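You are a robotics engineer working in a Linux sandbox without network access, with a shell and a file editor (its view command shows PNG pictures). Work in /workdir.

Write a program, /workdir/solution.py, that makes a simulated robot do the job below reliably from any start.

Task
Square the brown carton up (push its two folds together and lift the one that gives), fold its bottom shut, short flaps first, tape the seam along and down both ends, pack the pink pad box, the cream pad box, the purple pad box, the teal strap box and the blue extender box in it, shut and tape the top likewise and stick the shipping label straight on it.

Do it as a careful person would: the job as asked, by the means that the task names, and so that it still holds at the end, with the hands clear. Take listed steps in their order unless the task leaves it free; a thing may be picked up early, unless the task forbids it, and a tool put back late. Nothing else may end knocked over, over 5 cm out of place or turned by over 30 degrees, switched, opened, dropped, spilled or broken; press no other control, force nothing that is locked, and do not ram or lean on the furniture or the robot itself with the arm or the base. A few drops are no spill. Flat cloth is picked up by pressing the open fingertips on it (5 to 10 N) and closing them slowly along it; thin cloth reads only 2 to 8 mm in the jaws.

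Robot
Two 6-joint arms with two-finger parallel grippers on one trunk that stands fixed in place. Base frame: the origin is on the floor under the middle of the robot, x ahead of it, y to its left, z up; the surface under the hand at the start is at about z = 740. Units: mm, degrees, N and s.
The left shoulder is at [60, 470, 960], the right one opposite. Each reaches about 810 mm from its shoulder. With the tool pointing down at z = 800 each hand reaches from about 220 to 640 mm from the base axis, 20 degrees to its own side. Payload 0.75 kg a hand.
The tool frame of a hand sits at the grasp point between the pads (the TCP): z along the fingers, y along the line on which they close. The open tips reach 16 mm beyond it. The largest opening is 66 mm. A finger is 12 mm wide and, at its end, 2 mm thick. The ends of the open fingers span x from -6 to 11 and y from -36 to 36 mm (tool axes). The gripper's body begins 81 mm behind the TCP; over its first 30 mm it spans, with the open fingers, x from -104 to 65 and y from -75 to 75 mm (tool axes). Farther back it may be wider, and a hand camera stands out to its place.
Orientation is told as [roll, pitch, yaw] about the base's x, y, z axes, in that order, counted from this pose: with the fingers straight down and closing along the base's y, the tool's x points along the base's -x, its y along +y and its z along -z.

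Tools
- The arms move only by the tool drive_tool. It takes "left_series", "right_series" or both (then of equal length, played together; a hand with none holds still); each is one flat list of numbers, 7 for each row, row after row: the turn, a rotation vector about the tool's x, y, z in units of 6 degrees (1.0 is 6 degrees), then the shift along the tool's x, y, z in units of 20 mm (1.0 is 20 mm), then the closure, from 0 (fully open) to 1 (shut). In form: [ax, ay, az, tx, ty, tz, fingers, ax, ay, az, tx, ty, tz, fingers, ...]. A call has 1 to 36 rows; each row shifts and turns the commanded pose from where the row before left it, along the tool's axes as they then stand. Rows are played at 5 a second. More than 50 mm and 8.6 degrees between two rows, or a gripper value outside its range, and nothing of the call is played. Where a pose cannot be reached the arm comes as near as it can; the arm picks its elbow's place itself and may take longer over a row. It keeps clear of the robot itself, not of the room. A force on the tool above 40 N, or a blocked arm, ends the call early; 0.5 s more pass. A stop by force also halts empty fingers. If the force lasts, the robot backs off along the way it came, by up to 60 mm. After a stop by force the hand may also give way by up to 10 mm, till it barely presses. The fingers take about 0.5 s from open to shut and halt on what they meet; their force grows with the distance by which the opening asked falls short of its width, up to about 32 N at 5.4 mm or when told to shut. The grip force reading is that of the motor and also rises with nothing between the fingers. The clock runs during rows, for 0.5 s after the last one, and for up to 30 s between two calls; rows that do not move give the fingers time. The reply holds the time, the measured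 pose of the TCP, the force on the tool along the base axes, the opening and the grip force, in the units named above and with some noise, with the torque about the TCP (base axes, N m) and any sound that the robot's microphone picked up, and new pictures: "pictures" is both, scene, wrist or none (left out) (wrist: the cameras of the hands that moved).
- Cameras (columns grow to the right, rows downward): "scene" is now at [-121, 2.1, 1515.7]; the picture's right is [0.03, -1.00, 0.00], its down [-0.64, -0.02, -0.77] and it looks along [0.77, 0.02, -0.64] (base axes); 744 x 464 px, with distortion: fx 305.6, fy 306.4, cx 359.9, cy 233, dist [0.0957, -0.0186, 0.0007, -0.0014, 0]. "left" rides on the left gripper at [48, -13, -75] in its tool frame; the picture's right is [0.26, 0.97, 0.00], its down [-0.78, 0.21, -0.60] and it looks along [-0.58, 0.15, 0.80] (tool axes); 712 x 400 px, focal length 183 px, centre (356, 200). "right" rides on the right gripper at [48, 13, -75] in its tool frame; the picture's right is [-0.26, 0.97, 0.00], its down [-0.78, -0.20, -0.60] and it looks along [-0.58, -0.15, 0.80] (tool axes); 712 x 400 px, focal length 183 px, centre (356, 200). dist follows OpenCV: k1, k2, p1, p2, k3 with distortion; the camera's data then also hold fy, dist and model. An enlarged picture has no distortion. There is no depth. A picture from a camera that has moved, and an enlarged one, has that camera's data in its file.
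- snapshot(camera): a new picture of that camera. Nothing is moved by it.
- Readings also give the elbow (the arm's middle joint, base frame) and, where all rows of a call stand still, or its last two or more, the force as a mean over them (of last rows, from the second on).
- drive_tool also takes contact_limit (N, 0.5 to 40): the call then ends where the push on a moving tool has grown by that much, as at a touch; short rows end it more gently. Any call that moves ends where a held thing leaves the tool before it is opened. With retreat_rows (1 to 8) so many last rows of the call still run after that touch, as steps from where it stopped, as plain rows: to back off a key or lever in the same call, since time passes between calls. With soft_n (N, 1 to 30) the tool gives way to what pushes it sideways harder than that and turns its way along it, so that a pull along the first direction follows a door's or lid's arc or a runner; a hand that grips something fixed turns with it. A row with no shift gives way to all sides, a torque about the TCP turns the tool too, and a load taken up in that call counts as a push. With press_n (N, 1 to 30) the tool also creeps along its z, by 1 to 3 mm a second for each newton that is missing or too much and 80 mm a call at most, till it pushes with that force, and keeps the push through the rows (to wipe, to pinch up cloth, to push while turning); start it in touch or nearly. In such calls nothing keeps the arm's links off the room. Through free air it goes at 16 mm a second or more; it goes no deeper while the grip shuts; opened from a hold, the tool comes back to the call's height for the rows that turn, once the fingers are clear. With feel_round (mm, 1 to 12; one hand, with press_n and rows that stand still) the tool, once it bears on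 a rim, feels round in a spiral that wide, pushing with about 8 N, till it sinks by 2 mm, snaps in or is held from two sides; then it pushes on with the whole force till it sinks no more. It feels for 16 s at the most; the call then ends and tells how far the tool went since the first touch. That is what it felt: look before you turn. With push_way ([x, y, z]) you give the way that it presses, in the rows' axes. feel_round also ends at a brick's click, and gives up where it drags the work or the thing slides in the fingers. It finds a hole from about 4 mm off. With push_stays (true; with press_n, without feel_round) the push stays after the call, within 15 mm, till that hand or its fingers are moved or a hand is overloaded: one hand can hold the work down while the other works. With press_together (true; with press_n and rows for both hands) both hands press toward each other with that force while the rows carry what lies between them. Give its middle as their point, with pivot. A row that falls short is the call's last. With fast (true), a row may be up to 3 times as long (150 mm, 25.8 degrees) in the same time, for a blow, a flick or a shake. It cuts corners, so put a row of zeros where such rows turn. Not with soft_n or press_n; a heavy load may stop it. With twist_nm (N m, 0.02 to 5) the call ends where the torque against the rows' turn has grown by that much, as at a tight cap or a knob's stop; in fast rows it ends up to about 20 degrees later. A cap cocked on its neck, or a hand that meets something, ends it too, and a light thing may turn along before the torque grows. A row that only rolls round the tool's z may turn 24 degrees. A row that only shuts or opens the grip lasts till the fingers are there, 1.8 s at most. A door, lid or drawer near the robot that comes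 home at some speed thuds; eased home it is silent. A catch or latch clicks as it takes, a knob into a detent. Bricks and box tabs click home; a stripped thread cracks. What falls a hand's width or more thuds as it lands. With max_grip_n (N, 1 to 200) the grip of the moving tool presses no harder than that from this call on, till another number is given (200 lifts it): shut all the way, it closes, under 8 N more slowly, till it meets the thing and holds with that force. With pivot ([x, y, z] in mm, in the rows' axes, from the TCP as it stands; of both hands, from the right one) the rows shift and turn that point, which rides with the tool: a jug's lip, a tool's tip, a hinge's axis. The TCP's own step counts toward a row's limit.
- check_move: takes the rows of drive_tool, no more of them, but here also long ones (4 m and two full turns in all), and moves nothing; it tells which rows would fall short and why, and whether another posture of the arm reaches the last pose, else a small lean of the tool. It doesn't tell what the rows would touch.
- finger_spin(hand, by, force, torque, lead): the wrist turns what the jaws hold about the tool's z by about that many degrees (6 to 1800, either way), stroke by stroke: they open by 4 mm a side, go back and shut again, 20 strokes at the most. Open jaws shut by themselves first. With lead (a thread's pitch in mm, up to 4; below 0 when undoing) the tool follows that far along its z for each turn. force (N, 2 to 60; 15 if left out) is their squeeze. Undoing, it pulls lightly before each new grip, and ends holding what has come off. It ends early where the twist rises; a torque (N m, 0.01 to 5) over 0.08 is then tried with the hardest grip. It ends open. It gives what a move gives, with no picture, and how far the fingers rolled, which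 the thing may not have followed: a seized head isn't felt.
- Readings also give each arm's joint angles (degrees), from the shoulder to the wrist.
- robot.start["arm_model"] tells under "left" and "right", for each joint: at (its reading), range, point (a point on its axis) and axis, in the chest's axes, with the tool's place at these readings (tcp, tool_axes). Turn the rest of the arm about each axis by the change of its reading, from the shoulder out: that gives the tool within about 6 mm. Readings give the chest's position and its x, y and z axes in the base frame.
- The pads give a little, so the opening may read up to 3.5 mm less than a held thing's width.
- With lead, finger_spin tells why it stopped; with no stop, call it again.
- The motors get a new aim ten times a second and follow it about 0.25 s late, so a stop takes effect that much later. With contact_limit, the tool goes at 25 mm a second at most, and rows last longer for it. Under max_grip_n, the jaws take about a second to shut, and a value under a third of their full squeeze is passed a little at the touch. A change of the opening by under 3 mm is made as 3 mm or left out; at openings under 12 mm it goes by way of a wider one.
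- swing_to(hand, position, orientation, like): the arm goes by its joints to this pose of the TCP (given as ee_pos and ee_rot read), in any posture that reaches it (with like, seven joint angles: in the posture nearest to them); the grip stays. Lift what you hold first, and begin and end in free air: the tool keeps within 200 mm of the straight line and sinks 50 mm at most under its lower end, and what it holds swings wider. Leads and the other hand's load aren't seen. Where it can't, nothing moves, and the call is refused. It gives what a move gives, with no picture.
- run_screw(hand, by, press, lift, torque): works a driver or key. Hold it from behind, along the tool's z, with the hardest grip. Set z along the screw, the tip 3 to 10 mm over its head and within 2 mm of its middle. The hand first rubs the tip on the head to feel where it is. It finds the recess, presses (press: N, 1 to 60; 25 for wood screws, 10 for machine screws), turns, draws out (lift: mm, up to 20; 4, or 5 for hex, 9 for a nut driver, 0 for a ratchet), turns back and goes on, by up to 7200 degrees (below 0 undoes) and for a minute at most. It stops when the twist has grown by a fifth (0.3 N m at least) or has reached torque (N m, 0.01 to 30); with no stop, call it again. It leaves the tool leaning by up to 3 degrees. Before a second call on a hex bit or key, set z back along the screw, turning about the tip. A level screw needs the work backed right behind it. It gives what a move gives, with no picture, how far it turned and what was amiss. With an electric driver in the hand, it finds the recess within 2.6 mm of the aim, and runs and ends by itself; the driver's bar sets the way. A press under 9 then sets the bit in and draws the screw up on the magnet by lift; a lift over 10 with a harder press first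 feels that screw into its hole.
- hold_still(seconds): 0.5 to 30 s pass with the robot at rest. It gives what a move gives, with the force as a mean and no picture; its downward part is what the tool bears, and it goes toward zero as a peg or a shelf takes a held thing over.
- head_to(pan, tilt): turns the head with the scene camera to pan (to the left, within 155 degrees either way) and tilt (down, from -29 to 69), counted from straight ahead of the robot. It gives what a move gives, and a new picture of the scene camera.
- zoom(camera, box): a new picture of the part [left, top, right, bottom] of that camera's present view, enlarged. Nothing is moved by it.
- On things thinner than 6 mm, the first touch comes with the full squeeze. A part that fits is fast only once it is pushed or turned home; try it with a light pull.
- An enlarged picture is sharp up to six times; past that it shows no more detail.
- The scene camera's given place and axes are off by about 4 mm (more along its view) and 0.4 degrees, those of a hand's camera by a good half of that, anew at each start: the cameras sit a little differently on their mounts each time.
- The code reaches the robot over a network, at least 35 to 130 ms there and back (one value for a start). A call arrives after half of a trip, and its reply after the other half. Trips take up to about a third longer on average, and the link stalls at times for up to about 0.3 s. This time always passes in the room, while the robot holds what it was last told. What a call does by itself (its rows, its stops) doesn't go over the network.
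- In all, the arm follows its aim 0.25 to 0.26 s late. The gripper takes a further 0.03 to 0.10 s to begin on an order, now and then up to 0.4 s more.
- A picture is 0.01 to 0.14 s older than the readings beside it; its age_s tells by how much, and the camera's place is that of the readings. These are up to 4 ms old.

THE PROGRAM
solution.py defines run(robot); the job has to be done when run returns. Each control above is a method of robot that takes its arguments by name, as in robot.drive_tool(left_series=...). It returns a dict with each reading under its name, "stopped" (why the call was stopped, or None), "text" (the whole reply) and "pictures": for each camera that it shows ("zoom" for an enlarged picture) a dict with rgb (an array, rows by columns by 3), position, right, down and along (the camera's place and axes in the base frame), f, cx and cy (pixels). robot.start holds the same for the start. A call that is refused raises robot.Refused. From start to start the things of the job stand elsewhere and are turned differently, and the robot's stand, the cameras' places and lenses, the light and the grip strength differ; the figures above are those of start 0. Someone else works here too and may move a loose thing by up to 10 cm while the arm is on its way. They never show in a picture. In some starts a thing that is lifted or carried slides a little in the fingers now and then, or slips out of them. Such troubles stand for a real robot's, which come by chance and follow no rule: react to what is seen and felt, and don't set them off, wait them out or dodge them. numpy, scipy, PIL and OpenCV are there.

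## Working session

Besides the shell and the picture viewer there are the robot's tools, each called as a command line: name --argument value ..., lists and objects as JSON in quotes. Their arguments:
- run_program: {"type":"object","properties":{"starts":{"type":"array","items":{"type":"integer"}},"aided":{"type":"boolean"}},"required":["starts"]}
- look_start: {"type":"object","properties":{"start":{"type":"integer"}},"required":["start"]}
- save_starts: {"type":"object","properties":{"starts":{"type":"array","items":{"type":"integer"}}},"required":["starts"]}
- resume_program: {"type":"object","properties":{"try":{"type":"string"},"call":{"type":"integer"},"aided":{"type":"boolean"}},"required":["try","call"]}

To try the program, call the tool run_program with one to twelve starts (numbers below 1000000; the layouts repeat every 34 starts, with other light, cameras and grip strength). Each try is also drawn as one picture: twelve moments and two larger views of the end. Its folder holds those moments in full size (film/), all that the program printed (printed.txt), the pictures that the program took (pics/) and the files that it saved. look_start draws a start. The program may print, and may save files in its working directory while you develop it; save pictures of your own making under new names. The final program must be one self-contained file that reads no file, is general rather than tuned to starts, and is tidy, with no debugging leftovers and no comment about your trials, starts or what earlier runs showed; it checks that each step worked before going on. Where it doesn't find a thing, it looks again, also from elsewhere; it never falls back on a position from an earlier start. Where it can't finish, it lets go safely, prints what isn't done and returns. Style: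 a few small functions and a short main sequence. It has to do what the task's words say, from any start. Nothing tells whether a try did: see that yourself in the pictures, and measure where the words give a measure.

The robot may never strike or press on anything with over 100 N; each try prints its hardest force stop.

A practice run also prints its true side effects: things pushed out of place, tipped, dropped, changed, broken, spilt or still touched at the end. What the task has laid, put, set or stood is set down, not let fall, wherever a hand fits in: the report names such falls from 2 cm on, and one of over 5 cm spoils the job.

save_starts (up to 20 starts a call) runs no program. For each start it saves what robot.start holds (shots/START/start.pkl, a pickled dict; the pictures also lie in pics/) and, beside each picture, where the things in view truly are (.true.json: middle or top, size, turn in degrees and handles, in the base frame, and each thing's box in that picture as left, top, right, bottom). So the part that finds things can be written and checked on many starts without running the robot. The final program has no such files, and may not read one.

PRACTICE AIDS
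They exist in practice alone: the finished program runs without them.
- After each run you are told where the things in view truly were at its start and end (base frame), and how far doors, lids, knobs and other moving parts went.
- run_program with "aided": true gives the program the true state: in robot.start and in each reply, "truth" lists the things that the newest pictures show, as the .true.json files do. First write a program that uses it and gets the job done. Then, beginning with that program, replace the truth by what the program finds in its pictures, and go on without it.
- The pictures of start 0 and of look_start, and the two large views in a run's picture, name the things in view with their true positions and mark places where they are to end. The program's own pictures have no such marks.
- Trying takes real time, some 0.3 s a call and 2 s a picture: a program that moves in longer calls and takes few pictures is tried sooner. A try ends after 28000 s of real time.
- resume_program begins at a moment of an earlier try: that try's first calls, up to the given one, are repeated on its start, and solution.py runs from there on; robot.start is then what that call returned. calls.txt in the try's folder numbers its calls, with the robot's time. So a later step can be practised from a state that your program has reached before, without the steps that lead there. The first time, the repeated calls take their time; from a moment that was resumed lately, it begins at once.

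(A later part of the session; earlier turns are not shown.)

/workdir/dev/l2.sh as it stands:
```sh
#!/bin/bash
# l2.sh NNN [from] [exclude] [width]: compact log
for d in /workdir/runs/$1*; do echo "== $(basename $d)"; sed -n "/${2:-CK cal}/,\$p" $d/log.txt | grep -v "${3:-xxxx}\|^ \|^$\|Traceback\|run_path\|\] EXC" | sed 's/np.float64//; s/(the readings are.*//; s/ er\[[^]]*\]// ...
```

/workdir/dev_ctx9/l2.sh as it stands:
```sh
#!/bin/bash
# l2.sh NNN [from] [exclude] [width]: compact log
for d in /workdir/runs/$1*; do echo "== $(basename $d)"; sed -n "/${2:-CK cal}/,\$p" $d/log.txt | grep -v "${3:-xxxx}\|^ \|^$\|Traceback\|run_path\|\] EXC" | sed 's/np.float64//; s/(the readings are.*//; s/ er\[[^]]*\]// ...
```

run_program --starts '[21,32,15,33,16,13,3,10]' --aided true

```text
start 21: the program ran to its end; ended at 499 s after 315 calls; force stops 0; side effects: none; picture: runs/074_start21/film.png
truly, at the start (base frame, mm): pink pad box middle [385.0, 27.0, 767.0], turned 177.0 degrees; brown carton inside top [391.0, -189.0, 828.0], turned -81.0 degrees; cream pad box middle [530.0, 13.0, 767.0], turned 172.0 degrees; purple pad box middle [349.0, 117.0, 767.0], turned 175.0 degrees; teal strap box middle [471.0, 105.0, 764.0], turned 178.0 degrees; blue extender box middle [583.0, 95.0, 764.0], turned 171.0 degrees; shipping label middle [702.0, -352.0, 815.0], turned -114.0 degrees; brown carton left bottom flap middle [341.0, -162.0, 749.0], turned to 0.0 degrees (shut 90.0, open 0.0); brown carton front bottom flap middle [342.0, -197.0, 742.0], turned to 0.0 degrees (shut 90.0, open 0.0); brown carton left wall middle [429.0, -147.0, 749.0], turned to 2.0 degrees (shut 90.0, open 0.0); brown carton back bottom flap middle [369.0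, -365.0, 752.0], turned to 0.0 degrees (shut 90.0, open 0.0); brown carton back wall middle [462.0, -350.0, 752.0], turned to 178.0 degrees (shut 90.0, open 0.0); brown carton left top flap middle [518.0, -133.0, 749.0], turned to 0.0 degrees (shut 90.0, open 0.0); brown carton front top flap middle [528.0, -167.0, 742.0], turned to 0.0 degrees (shut 90.0, open 0.0); brown carton back top flap middle [554.0, -335.0, 752.0], turned to 0.0 degrees (shut 90.0, open 0.0); goods board middle [459.0, 63.0, 744.0], turned 85.0 degrees
truly, at the end (base frame, mm): brown carton middle [291.0, -198.0, 876.0], turned -73.0 degrees; pink pad box middle [385.0, 27.0, 767.0], turned 177.0 degrees; brown carton inside top [374.0, -173.0, 921.0], turned -73.0 degrees; cream pad box middle [530.0, 13.0, 767.0], turned 172.0 degrees; purple pad box middle [349.0, 117.0, 767.0], turned 175.0 degrees; teal strap box middle [471.0, 105.0, 764.0], turned 178.0 degrees; blue extender box middle [583.0, 95.0, 764.0], turned 171.0 degrees; shipping label middle [702.0, -352.0, 815.0], turned -114.0 degrees; brown carton right bottom flap middle [396.0, -248.0, 923.0], turned to 89.8 degrees (shut 90.0, open 0.0); brown carton front bottom flap middle [332.0, -186.0, 927.0], turned to 90.1 degrees (shut 90.0, open 0.0); brown carton right wall middle [409.0, -290.0, 876.0], turned to 90.1 degrees (shut 90.0, open 0.0); brown carton back bottom flap middle [416.0, -160.0, 927.0], turned to 90.1 degrees (shut 90.0, open 0.0); brown carton left bottom flap middle [351.0, -98.0, 923.0], turned to 89.8 degrees (shut 90.0, open 0.0); brown carton right top flap middle [409.0, -290.0, 787.0], turned to 0.0 degrees (shut 90.0, open 0.0); brown carton front top flap middle [292.0, -198.0, 783.0],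 turned to 1.3 degrees (shut 90.0, open 0.0); brown carton back wall middle [457.0, -148.0, 876.0], turned to 89.9 degrees (shut 90.0, open 0.0)
truly, parts that move: brown carton left bottom flap turns from 90 (shut) to 0 (open) degrees: 0 at the start, 0 to 100.6 on the way, 89.8 at the end; brown carton front bottom flap turns from 90 (shut) to 0 (open) degrees: 0 at the start, 0 to 90.3 on the way, 90.1 at the end; brown carton left wall turns from 90 (shut) to 0 (open) degrees: 2 at the start, 2 to 135 on the way, 90.1 at the end; brown carton back bottom flap turns from 90 (shut) to 0 (open) degrees: 0 at the start, 0 to 90.3 on the way, 90.1 at the end; brown carton back wall turns from 90 (shut) to 0 (open) degrees: 178 at the start, 45 to 178 on the way, 89.9 at the end; brown carton left top flap turns from 90 (shut) to 0 (open) degrees: 0 at the start, 0 to 0 on the way, 0 at the end; brown carton front top flap turns from 90 (shut) to 0 (open) degrees: 0 at the start, 0 to 3.2 on the way, 1.3 at the end; brown carton back top flap turns from 90 (shut) to 0 (open) degrees: 0 at the start, -0.7 to 0.7 on the way, 0.3 at the end
close_bottom: the tape does not stick all along
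close_bottom: the carton with its bottom open was not found
EXC Failed('a move was cut short: stopped in row 3 (left hand): the arm was blocked; the commanded pose is now the measured one')

start 32: the program ran to its end; ended at 1078 s after 699 calls; force stops 1, the hardest at 53 N; side effects: none; picture: runs/074_start32/film.png
truly, at the start (base frame, mm): brown carton middle [432.0, -159.0, 742.0], turned -114.0 degrees; pink pad box middle [515.0, 173.0, 767.0], turned 2.0 degrees; brown carton inside top [392.0, -140.0, 828.0], turned -114.0 degrees; cream pad box middle [370.0, 173.0, 767.0], turned -3.0 degrees; purple pad box middle [560.0, 87.0, 767.0], turned 0.0 degrees; teal strap box middle [437.0, 87.0, 764.0], turned 3.0 degrees; blue extender box middle [325.0, 87.0, 764.0], turned -4.0 degrees; shipping label middle [698.0, -383.0, 815.0], turned -75.0 degrees; brown carton back wall middle [362.0, -313.0, 752.0], turned to 178.0 degrees (shut 90.0, open 0.0); brown carton back bottom flap middle [277.0, -275.0, 752.0], turned to 0.0 degrees (shut 90.0, open 0.0); brown carton left wall middle [447.0, -127.0, 749.0], turned to 2.0 degrees (shut 90.0, open 0.0); brown carton back top flap middle [448.0, -352.0, 752.0], turned to 0.0 degrees (shut 90.0, open 0.0); brown carton front bottom flap middle [347.0, -120.0, 742.0], turned to 0.0 degrees (shut 90.0, open 0.0); brown carton left bottom flap middle [365.0, -90.0, 749.0], turned to 0.0 degrees (shut 90.0, open 0.0); brown carton front top flap middle [518.0, -197.0, 742.0], turned to 0.0 degrees (shut 90.0, open 0.0); brown carton left top flap middle [529.0, -164.0, 749.0], turned to 0.0 degrees (shut 90.0, open 0.0)
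truly, at the end (base frame, mm): brown carton middle [474.0, -197.0, 792.0], turned -70.0 degrees; cream pad box middle [406.0, -226.0, 762.0], turned 22.0 degrees; teal strap box middle [403.0, -255.0, 800.0], turned 22.0 degrees; blue extender box middle [388.0, -198.0, 800.0], turned 20.0 degrees; shipping label middle [698.0, -383.0, 815.0], turned -75.0 degrees; brown carton back top flap middle [342.0, -244.0, 870.0], turned to 51.5 degrees (shut 90.0, open 0.0); brown carton right top flap middle [420.0, -300.0, 841.0], turned to 87.9 degrees (shut 90.0, open 0.0); brown carton back wall middle [310.0, -256.0, 792.0], turned to 89.4 degrees (shut 90.0, open 0.0); brown carton front top flap middle [442.0, -209.0, 870.0], turned to 51.3 degrees (shut 90.0, open 0.0); brown carton left top flap middle [364.0, -153.0, 841.0], turned to 88.0 degrees (shut 90.0, open 0.0); brown carton left wall middle [349.0, -112.0, 792.0], turned to 90.6 degrees (shut 90.0, open 0.0)
truly, parts that move: brown carton back wall turns from 90 (shut) to 0 (open) degrees: 178 at the start, 45 to 178 on the way, 89.4 at the end; brown carton back bottom flap turns from 90 (shut) to 0 (open) degrees: 0 at the start, -0.1 to 90.3 on the way, 90 at the end; brown carton left wall turns from 90 (shut) to 0 (open) degrees: 2 at the start, 2 to 135 on the way, 90.6 at the end; brown carton back top flap turns from 90 (shut) to 0 (open) degrees: 0 at the start, 0 to 90.3 on the way, 51.5 at the end; brown carton front bottom flap turns from 90 (shut) to 0 (open) degrees: 0 at the start, 0 to 90.3 on the way, 90 at the end; brown carton left bottom flap turns from 90 (shut) to 0 (open) degrees: 0 at the start, 0 to 103.9 on the way, 89.7 at the end; brown carton front top flap turns from 90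 (shut) to 0 (open) degrees: 0 at the start, 0 to 90.3 on the way, 51.3 at the end; brown carton left top flap turns from 90 (shut) to 0 (open) degrees: 0 at the start, -1.6 to 98.3 on the way, 88 at the end
pack: a move was cut short: stopped in row 6 (left hand): the held thing left the tool; the commanded pose is now the measured one
close_top: the carton with its top shut was not found
close_top: a move was cut short: stopped in row 15 (right hand): the force on the tool passed its limit at 53 N (the readings are from after the stop); the commanded pose is now the measured one
close_top: a move was cut short: out of reach
EXC Failed('close_top did not work')

start 15: the program ran to its end; ended at 563 s after 360 calls; force stops 0; side effects: none; picture: runs/074_start15/film.png
truly, at the start (base frame, mm): pink pad box middle [365.0, 66.0, 767.0], turned -178.0 degrees; brown carton inside top [411.0, -207.0, 828.0], turned -94.0 degrees; cream pad box middle [510.0, 65.0, 767.0], turned 177.0 degrees; purple pad box middle [320.0, 152.0, 767.0], turned 180.0 degrees; teal strap box middle [443.0, 152.0, 764.0], turned -177.0 degrees; blue extender box middle [555.0, 151.0, 764.0], turned 176.0 degrees; shipping label middle [708.0, -387.0, 815.0], turned -114.0 degrees; brown carton left wall middle [458.0, -175.0, 749.0], turned to 2.0 degrees (shut 90.0, open 0.0); brown carton front bottom flap middle [362.0, -203.0, 742.0], turned to 0.0 degrees (shut 90.0, open 0.0); brown carton left bottom flap middle [368.0, -168.0, 749.0], turned to 0.0 degrees (shut 90.0, open 0.0); brown carton back wall middle [443.0, -379.0, 752.0], turned to 178.0 degrees (shut 90.0, open 0.0); brown carton front top flap middle [549.0, -217.0, 742.0], turned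 to 0.0 degrees (shut 90.0, open 0.0); brown carton left top flap middle [548.0, -182.0, 749.0], turned to 0.0 degrees (shut 90.0, open 0.0); brown carton back bottom flap middle [349.0, -372.0, 752.0], turned to 0.0 degrees (shut 90.0, open 0.0); brown carton back top flap middle [536.0, -387.0, 752.0], turned to 0.0 degrees (shut 90.0, open 0.0); goods board middle [435.0, 109.0, 744.0], turned 90.0 degrees
truly, at the end (base frame, mm): brown carton middle [289.0, -202.0, 876.0], turned -77.0 degrees; pink pad box middle [365.0, 66.0, 767.0], turned -178.0 degrees; brown carton inside top [373.0, -181.0, 921.0], turned -77.0 degrees; cream pad box middle [510.0, 65.0, 767.0], turned 177.0 degrees; purple pad box middle [320.0, 152.0, 767.0], turned 180.0 degrees; teal strap box middle [443.0, 152.0, 764.0], turned -177.0 degrees; blue extender box middle [555.0, 151.0, 764.0], turned 176.0 degrees; shipping label middle [708.0, -387.0, 815.0], turned -114.0 degrees; brown carton right bottom flap middle [390.0, -256.0, 923.0], turned to 89.7 degrees (shut 90.0, open 0.0); brown carton front bottom flap middle [331.0, -192.0, 927.0], turned to 89.9 degrees (shut 90.0, open 0.0); brown carton right wall middle [401.0, -297.0, 876.0], turned to 91.8 degrees (shut 90.0, open 0.0); brown carton back bottom flap middle [414.0, -166.0, 927.0], turned to 90.0 degrees (shut 90.0, open 0.0); brown carton left bottom flap middle [356.0, -102.0, 923.0], turned to 89.7 degrees (shut 90.0, open 0.0); brown carton front top flap middle [289.0, -202.0, 783.0], turned to 0.5 degrees (shut 90.0, open 0.0); brown carton back wall middle [456.0, -156.0, 876.0], turned to 88.2 degrees (shut 90.0, open 0.0); brown carton left wall middle [344.0, -60.0, 876.0], turned to 91.8 degrees (shut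 90.0, open 0.0)
truly, parts that move: brown carton left wall turns from 90 (shut) to 0 (open) degrees: 2 at the start, 2 to 135 on the way, 91.8 at the end; brown carton front bottom flap turns from 90 (shut) to 0 (open) degrees: 0 at the start, 0 to 90.3 on the way, 89.9 at the end; brown carton left bottom flap turns from 90 (shut) to 0 (open) degrees: 0 at the start, 0 to 96.8 on the way, 89.7 at the end; brown carton back wall turns from 90 (shut) to 0 (open) degrees: 178 at the start, 45 to 178 on the way, 88.2 at the end; brown carton front top flap turns from 90 (shut) to 0 (open) degrees: 0 at the start, 0 to 5 on the way, 0.5 at the end; brown carton left top flap turns from 90 (shut) to 0 (open) degrees: 0 at the start, 0 to 0 on the way, 0 at the end; brown carton back bottom flap turns from 90 (shut) to 0 (open) degrees: 0 at the start, 0 to 90.3 on the way, 90 at the end; brown carton back top flap turns from 90 (shut) to 0 (open) degrees: 0 at the start, -0.5 to 1.2 on the way, 1.1 at the end
close_bottom: the tape does not stick all along
close_bottom: the carton with its bottom open was not found
close_bottom: the carton with its bottom open was not found
EXC Failed('close_bottom did not work')

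start 33: the program ran to its end; ended at 557 s after 375 calls; force stops 0; side effects: none; picture: runs/074_start33/film.png
truly, at the start (base frame, mm): brown carton middle [470.0, -115.0, 742.0], turned -90.0 degrees; pink pad box middle [466.0, 75.0, 767.0], turned -166.0 degrees; brown carton inside top [425.0, -115.0, 828.0], turned -90.0 degrees; cream pad box middle [608.0, 105.0, 767.0], turned -171.0 degrees; purple pad box middle [405.0, 150.0, 767.0], turned -168.0 degrees; teal strap box middle [525.0, 175.0, 764.0], turned -165.0 degrees; blue extender box middle [634.0, 198.0, 764.0], turned -172.0 degrees; shipping label middle [704.0, -325.0, 815.0], turned -90.0 degrees; goods board middle [526.0, 131.0, 744.0], turned 102.0 degrees; brown carton front bottom flap middle [376.0, -115.0, 742.0], turned to 0.0 degrees (shut 90.0, open 0.0); brown carton left bottom flap middle [380.0, -80.0, 749.0], turned to 0.0 degrees (shut 90.0, open 0.0); brown carton back bottom flap middle [376.0, -285.0, 752.0], turned to 0.0 degrees (shut 90.0, open 0.0); brown carton left wall middle [470.0, -80.0, 749.0], turned to 2.0 degrees (shut 90.0, open 0.0); brown carton back wall middle [470.0, -285.0, 752.0], turned to 178.0 degrees (shut 90.0, open 0.0); brown carton left top flap middle [560.0, -80.0, 749.0], turned to 0.0 degrees (shut 90.0, open 0.0); brown carton front top flap middle [564.0, -115.0, 742.0], turned to 0.0 degrees (shut 90.0, open 0.0)
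truly, at the end (base frame, mm): brown carton middle [241.0, -173.0, 871.0], turned -101.0 degrees; pink pad box middle [471.0, 83.0, 767.0], turned -167.0 degrees; brown carton inside top [324.0, -190.0, 919.0], turned -101.0 degrees; cream pad box middle [609.0, 105.0, 767.0], turned -171.0 degrees; purple pad box middle [405.0, 150.0, 767.0], turned -168.0 degrees; teal strap box middle [525.0, 175.0, 764.0], turned -165.0 degrees; blue extender box middle [635.0, 198.0, 764.0], turned -172.0 degrees; shipping label middle [704.0, -325.0, 815.0], turned -90.0 degrees; brown carton right bottom flap middle [308.0, -265.0, 920.0], turned to 89.9 degrees (shut 90.0, open 0.0); brown carton right wall middle [302.0, -308.0, 873.0], turned to 91.2 degrees (shut 90.0, open 0.0); brown carton front bottom flap middle [281.0, -181.0, 923.0], turned to 90.0 degrees (shut 90.0, open 0.0); brown carton back bottom flap middle [368.0, -195.0, 926.0], turned to 90.2 degrees (shut 90.0, open 0.0); brown carton right top flap middle [305.0, -308.0, 784.0], turned to -0.0 degrees (shut 90.0, open 0.0); brown carton back wall middle [412.0, -203.0, 877.0], turned to 88.8 degrees (shut 90.0, open 0.0); brown carton left bottom flap middle [341.0, -111.0, 922.0], turned to 89.9 degrees (shut 90.0, open 0.0); brown carton front top flap middle [244.0, -173.0, 777.0], turned to -0.1 degrees (shut 90.0, open 0.0)
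truly, parts that move: brown carton front bottom flap turns from 90 (shut) to 0 (open) degrees: 0 at the start, 0 to 90.3 on the way, 90 at the end; brown carton left bottom flap turns from 90 (shut) to 0 (open) degrees: 0 at the start, 0 to 101.4 on the way, 89.9 at the end; brown carton back bottom flap turns from 90 (shut) to 0 (open) degrees: 0 at the start, 0 to 90.3 on the way, 90.2 at the end; brown carton left wall turns from 90 (shut) to 0 (open) degrees: 2 at the start, 2 to 135 on the way, 91.2 at the end; brown carton back wall turns from 90 (shut) to 0 (open) degrees: 178 at the start, 45 to 178 on the way, 88.8 at the end; brown carton left top flap turns from 90 (shut) to 0 (open) degrees: 0 at the start, 0 to 2 on the way, 1.7 at the end; brown carton front top flap turns from 90 (shut) to 0 (open) degrees: 0 at the start, -0.1 to 5.3 on the way, -0.1 at the end; brown carton right bottom flap turns from 90 (shut) to 0 (open) degrees: -0 at the start, -0 to 102 on the way, 89.9 at the end
square_up: the carton has not opened
close_bottom: the tape does not stick all along
close_bottom: the carton with its bottom open was not found
close_bottom: the carton with its bottom open was not found
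EXC Failed('close_bottom did not work')

start 16: the program ran to its end; ended at 265 s after 198 calls; force stops 0; side effects: none; picture: runs/074_start16/film.png
truly, at the start (base frame, mm): brown carton middle [368.0, 72.0, 742.0], turned -81.0 degrees; pink pad box middle [360.0, 280.0, 767.0], turned 177.0 degrees; brown carton inside top [324.0, 65.0, 828.0], turned -81.0 degrees; cream pad box middle [505.0, 267.0, 767.0], turned 172.0 degrees; purple pad box middle [323.0, 370.0, 767.0], turned 175.0 degrees; teal strap box middle [445.0, 359.0, 764.0], turned 178.0 degrees; blue extender box middle [557.0, 349.0, 764.0], turned 171.0 degrees; shipping label middle [607.0, -150.0, 815.0], turned -128.0 degrees; goods board middle [434.0, 317.0, 744.0], turned 85.0 degrees; brown carton back bottom flap middle [302.0, -110.0, 752.0], turned to 0.0 degrees (shut 90.0, open 0.0); brown carton front bottom flap middle [275.0, 58.0, 742.0], turned to 0.0 degrees (shut 90.0, open 0.0); brown carton back wall middle [395.0, -95.0, 752.0], turned to 178.0 degrees (shut 90.0, open 0.0); brown carton left bottom flap middle [273.0, 93.0, 749.0], turned to 0.0 degrees (shut 90.0, open 0.0); brown carton left wall middle [362.0, 107.0, 749.0], turned to 2.0 degrees (shut 90.0, open 0.0); brown carton back top flap middle [487.0, -80.0, 752.0], turned to 0.0 degrees (shut 90.0, open 0.0); brown carton front top flap middle [460.0, 87.0, 742.0], turned to 0.0 degrees (shut 90.0, open 0.0)
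truly, at the end (base frame, mm): brown carton middle [349.0, -205.0, 860.0], turned -56.0 degrees; pink pad box middle [360.0, 280.0, 767.0], turned 177.0 degrees; brown carton inside top [395.0, -174.0, 940.0], turned -56.0 degrees; cream pad box middle [505.0, 267.0, 767.0], turned 172.0 degrees; purple pad box middle [323.0, 370.0, 767.0], turned 175.0 degrees; teal strap box middle [445.0, 359.0, 764.0], turned 178.0 degrees; blue extender box middle [557.0, 349.0, 764.0], turned 171.0 degrees; shipping label middle [607.0, -150.0, 815.0], turned -128.0 degrees; brown carton front bottom flap middle [312.0, -230.0, 943.0], turned to 0.0 degrees (shut 90.0, open 0.0); brown carton right bottom flap middle [453.0, -301.0, 979.0], turned to 0.6 degrees (shut 90.0, open 0.0); brown carton back bottom flap middle [456.0, -173.0, 1022.0], turned to 0.0 degrees (shut 90.0, open 0.0); brown carton left bottom flap middle [318.0, -99.0, 979.0], turned to 0.3 degrees (shut 90.0, open 0.0); brown carton right wall middle [488.0, -278.0, 899.0], turned to 78.7 degrees (shut 90.0, open 0.0); red tape gun middle [416.0, -386.0, 769.0], turned 2.0 degrees; brown carton left wall middle [353.0, -76.0, 900.0], turned to 78.7 degrees (shut 90.0, open 0.0); brown carton back wall middle [492.0, -148.0, 939.0], turned to 101.3 degrees (shut 90.0, open 0.0)
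truly, parts that move: brown carton back bottom flap turns from 90 (shut) to 0 (open) degrees: 0 at the start, 0 to 0 on the way, 0 at the end; brown carton front bottom flap turns from 90 (shut) to 0 (open) degrees: 0 at the start, 0 to 0 on the way, 0 at the end; brown carton back wall turns from 90 (shut) to 0 (open) degrees: 178 at the start, 45 to 178 on the way, 101.3 at the end; brown carton left bottom flap turns from 90 (shut) to 0 (open) degrees: 0 at the start, 0 to 0.3 on the way, 0.3 at the end; brown carton left wall turns from 90 (shut) to 0 (open) degrees: 2 at the start, 2 to 135 on the way, 78.7 at the end; brown carton back top flap turns from 90 (shut) to 0 (open) degrees: 0 at the start, -2.2 to 0 on the way, -1.3 at the end; brown carton front top flap turns from 90 (shut) to 0 (open) degrees: 0 at the start, 0 to 0.2 on the way, 0.2 at the end; brown carton right bottom flap turns from 90 (shut) to 0 (open) degrees: -0 at the start, -0 to 0.6 on the way, 0.6 at the end
turn_bottom_up: the carton with its bottom open was not found
turn_bottom_up: the lying carton was not found
turn_bottom_up: the lying carton was not found
EXC Failed('turn_bottom_up did not work')

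start 13: the program ran to its end; ended at 1214 s after 776 calls; force stops 0; side effects: none; picture: runs/074_start13/film.png
truly, at the start (base frame, mm): pink pad box middle [513.0, 284.0, 767.0], turned 6.0 degrees; brown carton inside top [402.0, -84.0, 828.0], turned -93.0 degrees; cream pad box middle [369.0, 275.0, 767.0], turned 1.0 degrees; purple pad box middle [564.0, 202.0, 767.0], turned 4.0 degrees; teal strap box middle [441.0, 193.0, 764.0], turned 7.0 degrees; blue extender box middle [329.0, 186.0, 764.0], turned 0.0 degrees; shipping label middle [686.0, -273.0, 815.0], turned -72.0 degrees; brown carton left bottom flap middle [359.0, -46.0, 749.0], turned to 0.0 degrees (shut 90.0, open 0.0); brown carton front bottom flap middle [353.0, -81.0, 742.0], turned to 0.0 degrees (shut 90.0, open 0.0); brown carton left wall middle [449.0, -51.0, 749.0], turned to 2.0 degrees (shut 90.0, open 0.0); brown carton back bottom flap middle [343.0, -251.0, 752.0], turned to 0.0 degrees (shut 90.0, open 0.0); goods board middle [446.0, 237.0, 744.0], turned -86.0 degrees; brown carton back wall middle [437.0, -256.0, 752.0], turned to 178.0 degrees (shut 90.0, open 0.0); brown carton left top flap middle [538.0, -56.0, 749.0], turned to 0.0 degrees (shut 90.0, open 0.0); brown carton front top flap middle [540.0, -92.0, 742.0], turned to 0.0 degrees (shut 90.0, open 0.0); brown carton back top flap middle [531.0, -261.0, 752.0], turned to 0.0 degrees (shut 90.0, open 0.0)
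truly, at the end (base frame, mm): brown carton middle [451.0, -188.0, 792.0], turned -70.0 degrees; blue extender box middle [370.0, -183.0, 800.0], turned 19.0 degrees; shipping label middle [327.0, -230.0, 845.0], turned 20.0 degrees; brown carton back top flap middle [328.0, -230.0, 843.0], turned to 90.1 degrees (shut 90.0, open 0.0); brown carton right top flap middle [397.0, -290.0, 839.0], turned to 89.9 degrees (shut 90.0, open 0.0); brown carton back wall middle [287.0, -245.0, 792.0], turned to 89.2 degrees (shut 90.0, open 0.0); brown carton right wall middle [411.0, -331.0, 792.0], turned to 90.8 degrees (shut 90.0, open 0.0); brown carton front top flap middle [411.0, -203.0, 843.0], turned to 90.2 degrees (shut 90.0, open 0.0); brown carton left top flap middle [342.0, -143.0, 839.0], turned to 89.9 degrees (shut 90.0, open 0.0); red tape gun middle [446.0, -456.0, 769.0], turned -6.0 degrees; brown carton left wall middle [328.0, -102.0, 792.0], turned to 90.8 degrees (shut 90.0, open 0.0)
truly, parts that move: brown carton left bottom flap turns from 90 (shut) to 0 (open) degrees: 0 at the start, 0 to 96.6 on the way, 89.7 at the end; brown carton front bottom flap turns from 90 (shut) to 0 (open) degrees: 0 at the start, 0 to 90.3 on the way, 90.1 at the end; brown carton left wall turns from 90 (shut) to 0 (open) degrees: 2 at the start, 2 to 135 on the way, 90.8 at the end; brown carton back bottom flap turns from 90 (shut) to 0 (open) degrees: 0 at the start, 0 to 90.3 on the way, 90 at the end; brown carton back wall turns from 90 (shut) to 0 (open) degrees: 178 at the start, 45 to 178 on the way, 89.2 at the end; brown carton left top flap turns from 90 (shut) to 0 (open) degrees: 0 at the start, -1 to 96.2 on the way, 89.9 at the end; brown carton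 front top flap turns from 90 (shut) to 0 (open) degrees: 0 at the start, -0.2 to 90.3 on the way, 90.2 at the end; brown carton back top flap turns from 90 (shut) to 0 (open) degrees: 0 at the start, -1.7 to 90.3 on the way, 90.1 at the end
pack: the purple box is not in the hand

start 3: the program ran to its end; ended at 125 s after 109 calls; force stops 2, the hardest at 40 N; side effects: order carton right is still touched; order carton left is still touched; picture: runs/074_start3/film.png
truly, at the start (base frame, mm): brown carton middle [474.0, -86.0, 742.0], turned -83.0 degrees; pink pad box middle [565.0, 223.0, 767.0], turned 2.0 degrees; brown carton inside top [430.0, -92.0, 828.0], turned -83.0 degrees; cream pad box middle [420.0, 223.0, 767.0], turned -3.0 degrees; purple pad box middle [610.0, 137.0, 767.0], turned 0.0 degrees; teal strap box middle [487.0, 137.0, 764.0], turned 3.0 degrees; blue extender box middle [375.0, 137.0, 764.0], turned -4.0 degrees; shipping label middle [682.0, -334.0, 815.0], turned -95.0 degrees; brown carton front bottom flap middle [381.0, -98.0, 742.0], turned to 0.0 degrees (shut 90.0, open 0.0); brown carton left bottom flap middle [380.0, -63.0, 749.0], turned to 0.0 degrees (shut 90.0, open 0.0); goods board middle [495.0, 180.0, 744.0], turned -90.0 degrees; brown carton back bottom flap middle [403.0, -267.0, 752.0], turned to 0.0 degrees (shut 90.0, open 0.0); brown carton left wall middle [470.0, -51.0, 749.0], turned to 2.0 degrees (shut 90.0, open 0.0); brown carton back wall middle [496.0, -255.0, 752.0], turned to 178.0 degrees (shut 90.0, open 0.0); brown carton left top flap middle [559.0, -40.0, 749.0], turned to 0.0 degrees (shut 90.0, open 0.0); brown carton front top flap middle [567.0,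 -74.0, 742.0], turned to 0.0 degrees (shut 90.0, open 0.0)
truly, at the end (base frame, mm): brown carton middle [426.0, -38.0, 781.0], turned -80.0 degrees; pink pad box middle [565.0, 224.0, 767.0], turned 2.0 degrees; brown carton inside top [379.0, -18.0, 865.0], turned -80.0 degrees; cream pad box middle [420.0, 225.0, 767.0], turned -3.0 degrees; purple pad box middle [609.0, 138.0, 767.0], turned 0.0 degrees; teal strap box middle [486.0, 138.0, 764.0], turned 3.0 degrees; blue extender box middle [374.0, 139.0, 764.0], turned -4.0 degrees; shipping label middle [682.0, -334.0, 815.0], turned -95.0 degrees; brown carton left wall middle [420.0, -3.0, 777.0], turned to 2.0 degrees (shut 90.0, open 0.0); brown carton right wall middle [458.0, -229.0, 850.0], turned to 2.0 degrees (shut 90.0, open 0.0); brown carton right bottom flap middle [370.0, -243.0, 851.0], turned to 0.0 degrees (shut 90.0, open 0.0); brown carton left top flap middle [509.0, 11.0, 775.0], turned to 0.1 degrees (shut 90.0, open 0.0); brown carton left bottom flap middle [331.0, -18.0, 778.0], turned to 0.3 degrees (shut 90.0, open 0.0); brown carton back wall middle [452.0, -194.0, 845.0], turned to 178.0 degrees (shut 90.0, open 0.0); goods board middle [494.0, 181.0, 744.0], turned -90.0 degrees; brown carton right top flap middle [547.0, -214.0, 848.0], turned to -0.0 degrees (shut 90.0, open 0.0)
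truly, parts that move: brown carton front bottom flap turns from 90 (shut) to 0 (open) degrees: 0 at the start, 0 to 0 on the way, 0 at the end; brown carton left bottom flap turns from 90 (shut) to 0 (open) degrees: 0 at the start, 0 to 0.3 on the way, 0.3 at the end; brown carton back bottom flap turns from 90 (shut) to 0 (open) degrees: 0 at the start, 0 to 0 on the way, 0 at the end; brown carton left wall turns from 90 (shut) to 0 (open) degrees: 2 at the start, 2 to 2 on the way, 2 at the end; brown carton back wall turns from 90 (shut) to 0 (open) degrees: 178 at the start, 178 to 178 on the way, 178 at the end; brown carton left top flap turns from 90 (shut) to 0 (open) degrees: 0 at the start, 0 to 0.1 on the way, 0.1 at the end; brown carton front top flap turns from 90 (shut) to 0 (open) degrees: 0 at the start, 0 to 0.1 on the way, 0.1 at the end; brown carton right bottom flap turns from 90 (shut) to 0 (open) degrees: -0 at the start, -0 to -0 on the way, 0 at the end
square_up: a move was cut short: stopped in row 6 (left hand): the force on the tool passed its limit at 40 N (the readings are from after the stop); the commanded pose is now the measured one
square_up: the carton was not found
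EXC Failed('a move was cut short: stopped in row 7 (left hand): the force on the tool passed its limit at 40 N (the readings are from after the stop); the commanded pose is now the measured one')

start 10: the program ran to its end; ended at 1324 s after 824 calls; force stops 3, the hardest at 50 N; side effects: none; picture: runs/074_start10/film.png
truly, at the start (base frame, mm): brown carton middle [470.0, -165.0, 742.0], turned -90.0 degrees; pink pad box middle [565.0, 173.0, 767.0], turned 2.0 degrees; brown carton inside top [425.0, -165.0, 828.0], turned -90.0 degrees; cream pad box middle [420.0, 173.0, 767.0], turned -3.0 degrees; purple pad box middle [610.0, 87.0, 767.0], turned 0.0 degrees; teal strap box middle [487.0, 87.0, 764.0], turned 3.0 degrees; blue extender box middle [375.0, 87.0, 764.0], turned -4.0 degrees; shipping label middle [704.0, -375.0, 815.0], turned -90.0 degrees; goods board middle [495.0, 130.0, 744.0], turned -90.0 degrees; brown carton left bottom flap middle [380.0, -130.0, 749.0], turned to 0.0 degrees (shut 90.0, open 0.0); brown carton front bottom flap middle [376.0, -165.0, 742.0], turned to 0.0 degrees (shut 90.0, open 0.0); brown carton left wall middle [470.0, -130.0, 749.0], turned to 2.0 degrees (shut 90.0, open 0.0); brown carton back bottom flap middle [376.0, -335.0, 752.0], turned to 0.0 degrees (shut 90.0, open 0.0); brown carton left top flap middle [560.0, -130.0, 749.0], turned to 0.0 degrees (shut 90.0, open 0.0); brown carton back wall middle [470.0, -335.0, 752.0], turned to 178.0 degrees (shut 90.0, open 0.0); brown carton front top flap middle [564.0, -165.0, 742.0], turned to 0.0 degrees (shut 90.0, open 0.0)
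truly, at the end (base frame, mm): brown carton middle [472.0, -134.0, 792.0], turned -76.0 degrees; shipping label middle [704.0, -375.0, 815.0], turned -90.0 degrees; brown carton right top flap middle [407.0, -231.0, 839.0], turned to 89.7 degrees (shut 90.0, open 0.0); brown carton back top flap middle [345.0, -165.0, 843.0], turned to 89.9 degrees (shut 90.0, open 0.0); brown carton right wall middle [417.0, -273.0, 792.0], turned to 90.7 degrees (shut 90.0, open 0.0); brown carton back wall middle [303.0, -175.0, 792.0], turned to 89.3 degrees (shut 90.0, open 0.0); brown carton front top flap middle [430.0, -145.0, 843.0], turned to 89.9 degrees (shut 90.0, open 0.0); brown carton left top flap middle [367.0, -79.0, 839.0], turned to 89.7 degrees (shut 90.0, open 0.0)
truly, parts that move: brown carton left bottom flap turns from 90 (shut) to 0 (open) degrees: 0 at the start, 0 to 96.5 on the way, 89.7 at the end; brown carton front bottom flap turns from 90 (shut) to 0 (open) degrees: 0 at the start, 0 to 90.3 on the way, 90 at the end; brown carton left wall turns from 90 (shut) to 0 (open) degrees: 2 at the start, 2 to 135 on the way, 90.7 at the end; brown carton back bottom flap turns from 90 (shut) to 0 (open) degrees: 0 at the start, 0 to 90.3 on the way, 90 at the end; brown carton left top flap turns from 90 (shut) to 0 (open) degrees: 0 at the start, -0.9 to 93.8 on the way, 89.7 at the end; brown carton back wall turns from 90 (shut) to 0 (open) degrees: 178 at the start, 45 to 178 on the way, 89.3 at the end; brown carton front top flap turns from 90 (shut) to 0 (open) degrees: 0 at the start, 0 to 90.3 on the way, 89.9 at the end; brown carton right bottom flap turns from 90 (shut) to 0 (open) degrees: -0 at the start, -0 to 103.1 on the way, 89.7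 at the end
pack: a move was cut short: stopped in row 1 (right hand): the force on the tool passed its limit at 40 N (the readings are from after the stop); the commanded pose is now the measured one
close_top: the tape does not stick all along
close_top: a move was cut short: stopped in row 18 (right hand): the force on the tool passed its limit at 40 N (the readings are from after the stop); the commanded pose is now the measured one
close_top: a move was cut short: stopped in row 18 (right hand): the force on the tool passed its limit at 50 N (the readings are from after the stop); the commanded pose is now the measured one
EXC Failed('close_top did not work')
```

```bash
cd /workdir; for s in 21 15 33; do dev/l2.sh 074_start$s "CK turn_bottom_up" " roll \|heard:\|locate\|press\|best" 200 | head -30; done
```

```text
== 074_start21
[136] CK turn_bottom_up t=189.2 C [309, -247, 876] -72 tilt 90 left.wall=89 right.wall=89
[148] short C [309, -248, 876] -72 tilt 90 back.wall=91 left.b=91 left.wall=89 right.b=103 right.wall=89
[155] rolled C [315, -239, 876] -74 tilt 90 back.b=46 back.wall=92 front.b=44 left.b=93 left.wall=88 right.b=91 right.wall=88
[160] behind C [306, -242, 876] -75 tilt 90 back.b=22 back.wall=91 front.b=46 left.b=92 left.wall=89 right.b=86
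[161] far C [300, -244, 876] -76 tilt 90 back.b=90 back.wall=90 front.b=47 left.b=92 left.wall=90 right.b=90 right.wall=90
[170] round C [301, -244, 876] -76 tilt 90 back.b=90 back.wall=90 front.b=26 left.b=90 left.wall=90 right.b=90
[179] held C [301, -244, 876] -76 tilt 90 back.b=90 back.wall=90 front.b=90 left.b=90 left.wall=90 right.b=90 L p[380.4 -150.9 943.5] e[7.3 -3.4 46. ] F[-0. 3. 20.] w65.9 R p[220.9 -399.6 1100.7] e[0.
[180] CK held t=270.9 C [301, -244, 876] -76 tilt 90 back.b=90 back.wall=90 front.b=90 left.b=90 left.wall=90 right.b=90
[192] lifted pivot -2.9 O-err [-7.5 -4. -3.4] w 21.9 
[193] grip [0.9 0.5 -2. -0.1 -4.4 0.7] 0.89
[198] grip [3.7 2.4 0.1 0.2 -0.1 -0.7] 0.71
[245] sounds 30 1 6 1 4 0
[248] grip [-11. -1.5 -0.2 -0.5 0.6 -0.8] 0.69
[268] grip [0.7 0.3 0. -0.2 -0.1 -0.1] 0.70
[284] FAILED close_bottom the tape does not stick all along C [291, -198, 876] -73 tilt 90 back.b=90 back.wall=90 front.b=90 left.b=90 left.wall=90 right.b=90
[284] where L p[443.7 -108.7 969.2] e[-1.2 4.8 72.2] F[0. 0. 0.] w24.1 R p[437.8 -344. 1093.7] e[2.9 -0.6 -0.3] F[11. 9. 0.] w21.9
[312] FAILED close_bottom the carton with its bottom open was not found C [291, -198, 876] -73 tilt 90 back.b=90 back.wall=90 front.b=90 left.b=90 left.wall=90 right.b=90 right.wall=90
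[312] where L p[443.9 266.2 1246.9] e[223.9 -133.8 146.9] F[-4. 2. -10.] w44.3 R p[220.6 -400.1 1100.9] e[0.6 -0.1 0.9] F[7. 4. 7.] w42
[314] ! drive_tool ['stopped in row 3 (left hand): the arm was blocked; the commanded pose is now the measured one']
[314] at exc L p[443.9 266.4 1246.8] e[0. 0. 0.] F[-7. 5. -11.] w64.2 R p[220.3 -400.2 1100.4] e[0.3 -0.2 0.4] F[2. -1. 0.] w42
[314] C [291, -198, 876] -73 tilt 90 back.b=90 back.wall=90 front.b=90 left.b=90 left.wall=90 right.b=90 right.wall=90
== 074_start15
[149] CK turn_bottom_up t=213.5 C [302, -246, 876] -72 tilt 90 left.wall=90 right.wall=90
[161] short C [303, -246, 876] -72 tilt 90 back.wall=90 left.b=90 left.wall=90 right.b=100 right.wall=90
[167] rolled C [307, -241, 876] -73 tilt 90 back.b=48 back.wall=89 front.b=47 left.b=92 left.wall=91 right.b=91 right.wall=91
[172] behind C [299, -244, 876] -74 tilt 90 back.b=24 back.wall=88 front.b=49 left.b=91 left.wall=92 right.b=88
[173] far C [293, -246, 876] -75 tilt 90 back.b=90 back.wall=89 front.b=49 left.b=91 left.wall=91 right.b=90 right.wall=91
[182] round C [293, -245, 876] -76 tilt 90 back.b=90 back.wall=88 front.b=27 left.b=90 left.wall=92 right.b=90
[191] held C [293, -245, 876] -76 tilt 90 back.b=90 back.wall=88 front.b=90 front.t=4 left.b=90 left.wall=92 right.b=90 L p[365.8 -156.2 942.4] e[7.2 -3.5 44.9] F[1. 2. 18.] w65.6 R p[221. -399.6 1100
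[192] CK held t=295.9 C [293, -245, 876] -76 tilt 90 back.b=90 back.wall=88 front.b=90 front.t=4 left.b=90 left.wall=92 right.b=90
[207] lifted pivot -2.7 O-err [-1.3 3.1 -1.9] w 21.9 
[208] grip [-1.7 0.5 -3.7 0. -3.9 0.2] 0.88
[213] grip [4.7 1.8 0.1 0.3 -0.5 -0.4] 0.72
[248] sounds 20 1 11 0 0 1
[251] grip [-6.8 0.8 0. -0.1 -0.2 1.2] 0.74
[268] grip [-0.5 0.2 0. 0.1 -0.1 -1.3] 0.75
[286] FAILED close_bottom the tape does not stick all along C(old) [293, -245, 876] -76 tilt 90 back.b=90 back.wall=88 front.b=90 left.b=90 left.wall=92 right.b=90
[286] where L p[432.4 -120.8 946.9] e[3.8 -2. 49.9] F[-0. 0. 7.] w23.8 R p[421.6 -350.8 1092.9] e[-0.1 -0.6 -0.3] F[10. 9. -0.] w21.8
[316] FAILED close_bottom the carton with its bottom open was not found C [289, -202, 876] -77 tilt 90 back.b=90 back.wall=88 front.b=90 left.b=90 left.wall=92 right.b=90 right.wall=92
[316] where L p[342.6 -17.8 984.3] e[2.2 0.5 2.2] F[1. -2. 5.] w0 R p[412.6 -328.8 982.6] e[-1.1 0.9 0.5] F[1. -2. 6.] w0
[346] FAILED close_bottom the carton with its bottom open was not found C [289, -202, 876] -77 tilt 90 back.b=90 back.wall=88 front.b=90 left.b=90 left.wall=92 right.b=90 right.wall=92
[346] where L p[346.5 -23.3 984.5] e[3.5 1.4 2.3] F[1. -1. 6.] w0 R p[415.9 -336.7 984.5] e[-0.3 -0.5 2.4] F[2. -1. 4.] w0
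[359] at exc L p[219.4 400.9 1099.7] e[-0.6 0.9 -0.3] F[5. -4. 2.] w20 R p[220.8 -399.6 1100.8] e[0.8 0.4 0.8] F[9. 2. 7.] w20
[359] C [289, -202, 876] -77 tilt 90 back.b=90 back.wall=88 front.b=90 left.b=90 left.wall=92 right.b=90 right.wall=92
== 074_start33
[162] CK turn_bottom_up t=222.7 C [305, -244, 876] -72 tilt 90 left.wall=89 right.wall=89
[174] short C [305, -244, 876] -72 tilt 90 back.wall=91 left.b=95 left.wall=89 right.b=102 right.wall=89
[181] rolled C [311, -242, 876] -73 tilt 90 back.b=49 back.wall=90 front.b=48 left.b=92 left.wall=90 right.b=92 right.wall=90
[186] behind C [302, -245, 876] -74 tilt 90 back.b=25 back.wall=89 front.b=49 left.b=92 left.wall=91 right.b=88
[187] far C [297, -246, 876] -75 tilt 90 back.b=90 back.wall=89 front.b=50 left.b=91 left.wall=91 right.b=90 right.wall=91
[196] round C [297, -246, 876] -76 tilt 90 back.b=90 back.wall=89 front.b=26 left.b=90 left.wall=91 right.b=90
[205] held C [296, -246, 876] -76 tilt 90 back.b=90 back.wall=89 front.b=90 front.t=4 left.b=90 left.wall=91 right.b=90 L p[367.5 -155.8 945.4] e[5.6 -3.7 47.9] F[2. 0. 19.] w65.9 R p[221.1 -399.4 110
[206] CK held t=304.3 C [296, -246, 876] -76 tilt 90 back.b=90 back.wall=89 front.b=90 front.t=4 left.b=90 left.wall=91 right.b=90
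[221] lifted pivot -4 O-err [-4.7 1.2 -5.4] w 21.8 
[222] grip [-1.4 0.1 -1.6 0.2 -4.6 -0.1] 0.75
[228] grip [2.6 2.2 0.1 0.1 -0.1 0. ] 0.73
[264] sounds 20 1 12 0 2 1
[265] warm 0.48 1.29
[268] grip [-1.5 0.5 0. -0.5 0.1 -0.1] 0.75
[295] grip [-2.4 -1. -0.1 0.4 17.8 0. ] 0.76
[313] FAILED close_bottom the tape does not stick all along C(old) [314, -266, 876] -70 tilt 90 back.b=90 back.t=3 back.wall=89 front.b=90 left.b=90 left.wall=91 right.b=90
[313] where L p[432.8 -122. 946.7] e[2.4 -4.8 49.7] F[0. 1. 18.] w24.2 R p[425.7 -348.3 1089.9] e[0.2 0.2 -1.1] F[11. 10. -0.] w21.8
[317] REFUSED swing_to it found no way there; nothing moved
[319] REFUSED swing_to it found no way there; nothing moved
[344] FAILED close_bottom the carton with its bottom open was not found C [241, -173, 871] -101 tilt 88 back.b=90 back.wall=89 front.b=90 left.b=90 right.b=90 right.wall=91
[344] where L p[219.8 400.3 1100.2] e[-0.2 0.3 0.2] F[5. -4. 5.] w44.5 R p[221.2 -400. 1100.8] e[1.2 -0. 0.8] F[7. 5. 6.] w41.7
[365] FAILED close_bottom the carton with its bottom open was not found C [241, -173, 871] -101 tilt 88 back.b=90 back.wall=89 front.b=90 left.b=90 right.b=90 right.wall=91
[365] where L p[219.4 400.2 1100.4] e[-0.6 0.2 0.4] F[4. -3. 5.] w64.4 R p[221. -400.9 1101.6] e[1. -0.9 1.6] F[7. 5. 8.] w62
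[372] at exc L p[219.6 399.6 1100.6] e[-0.4 -0.4 0.6] F[6. -2. 8.] w64.4 R p[220.9 -399.8 1101.1] e[0.9 0.2 1.1] F[8. 4. 8.] w65.9
[372] C [241, -173, 871] -101 tilt 88 back.b=90 back.wall=89 front.b=90 left.b=90 right.b=90 right.wall=91
```

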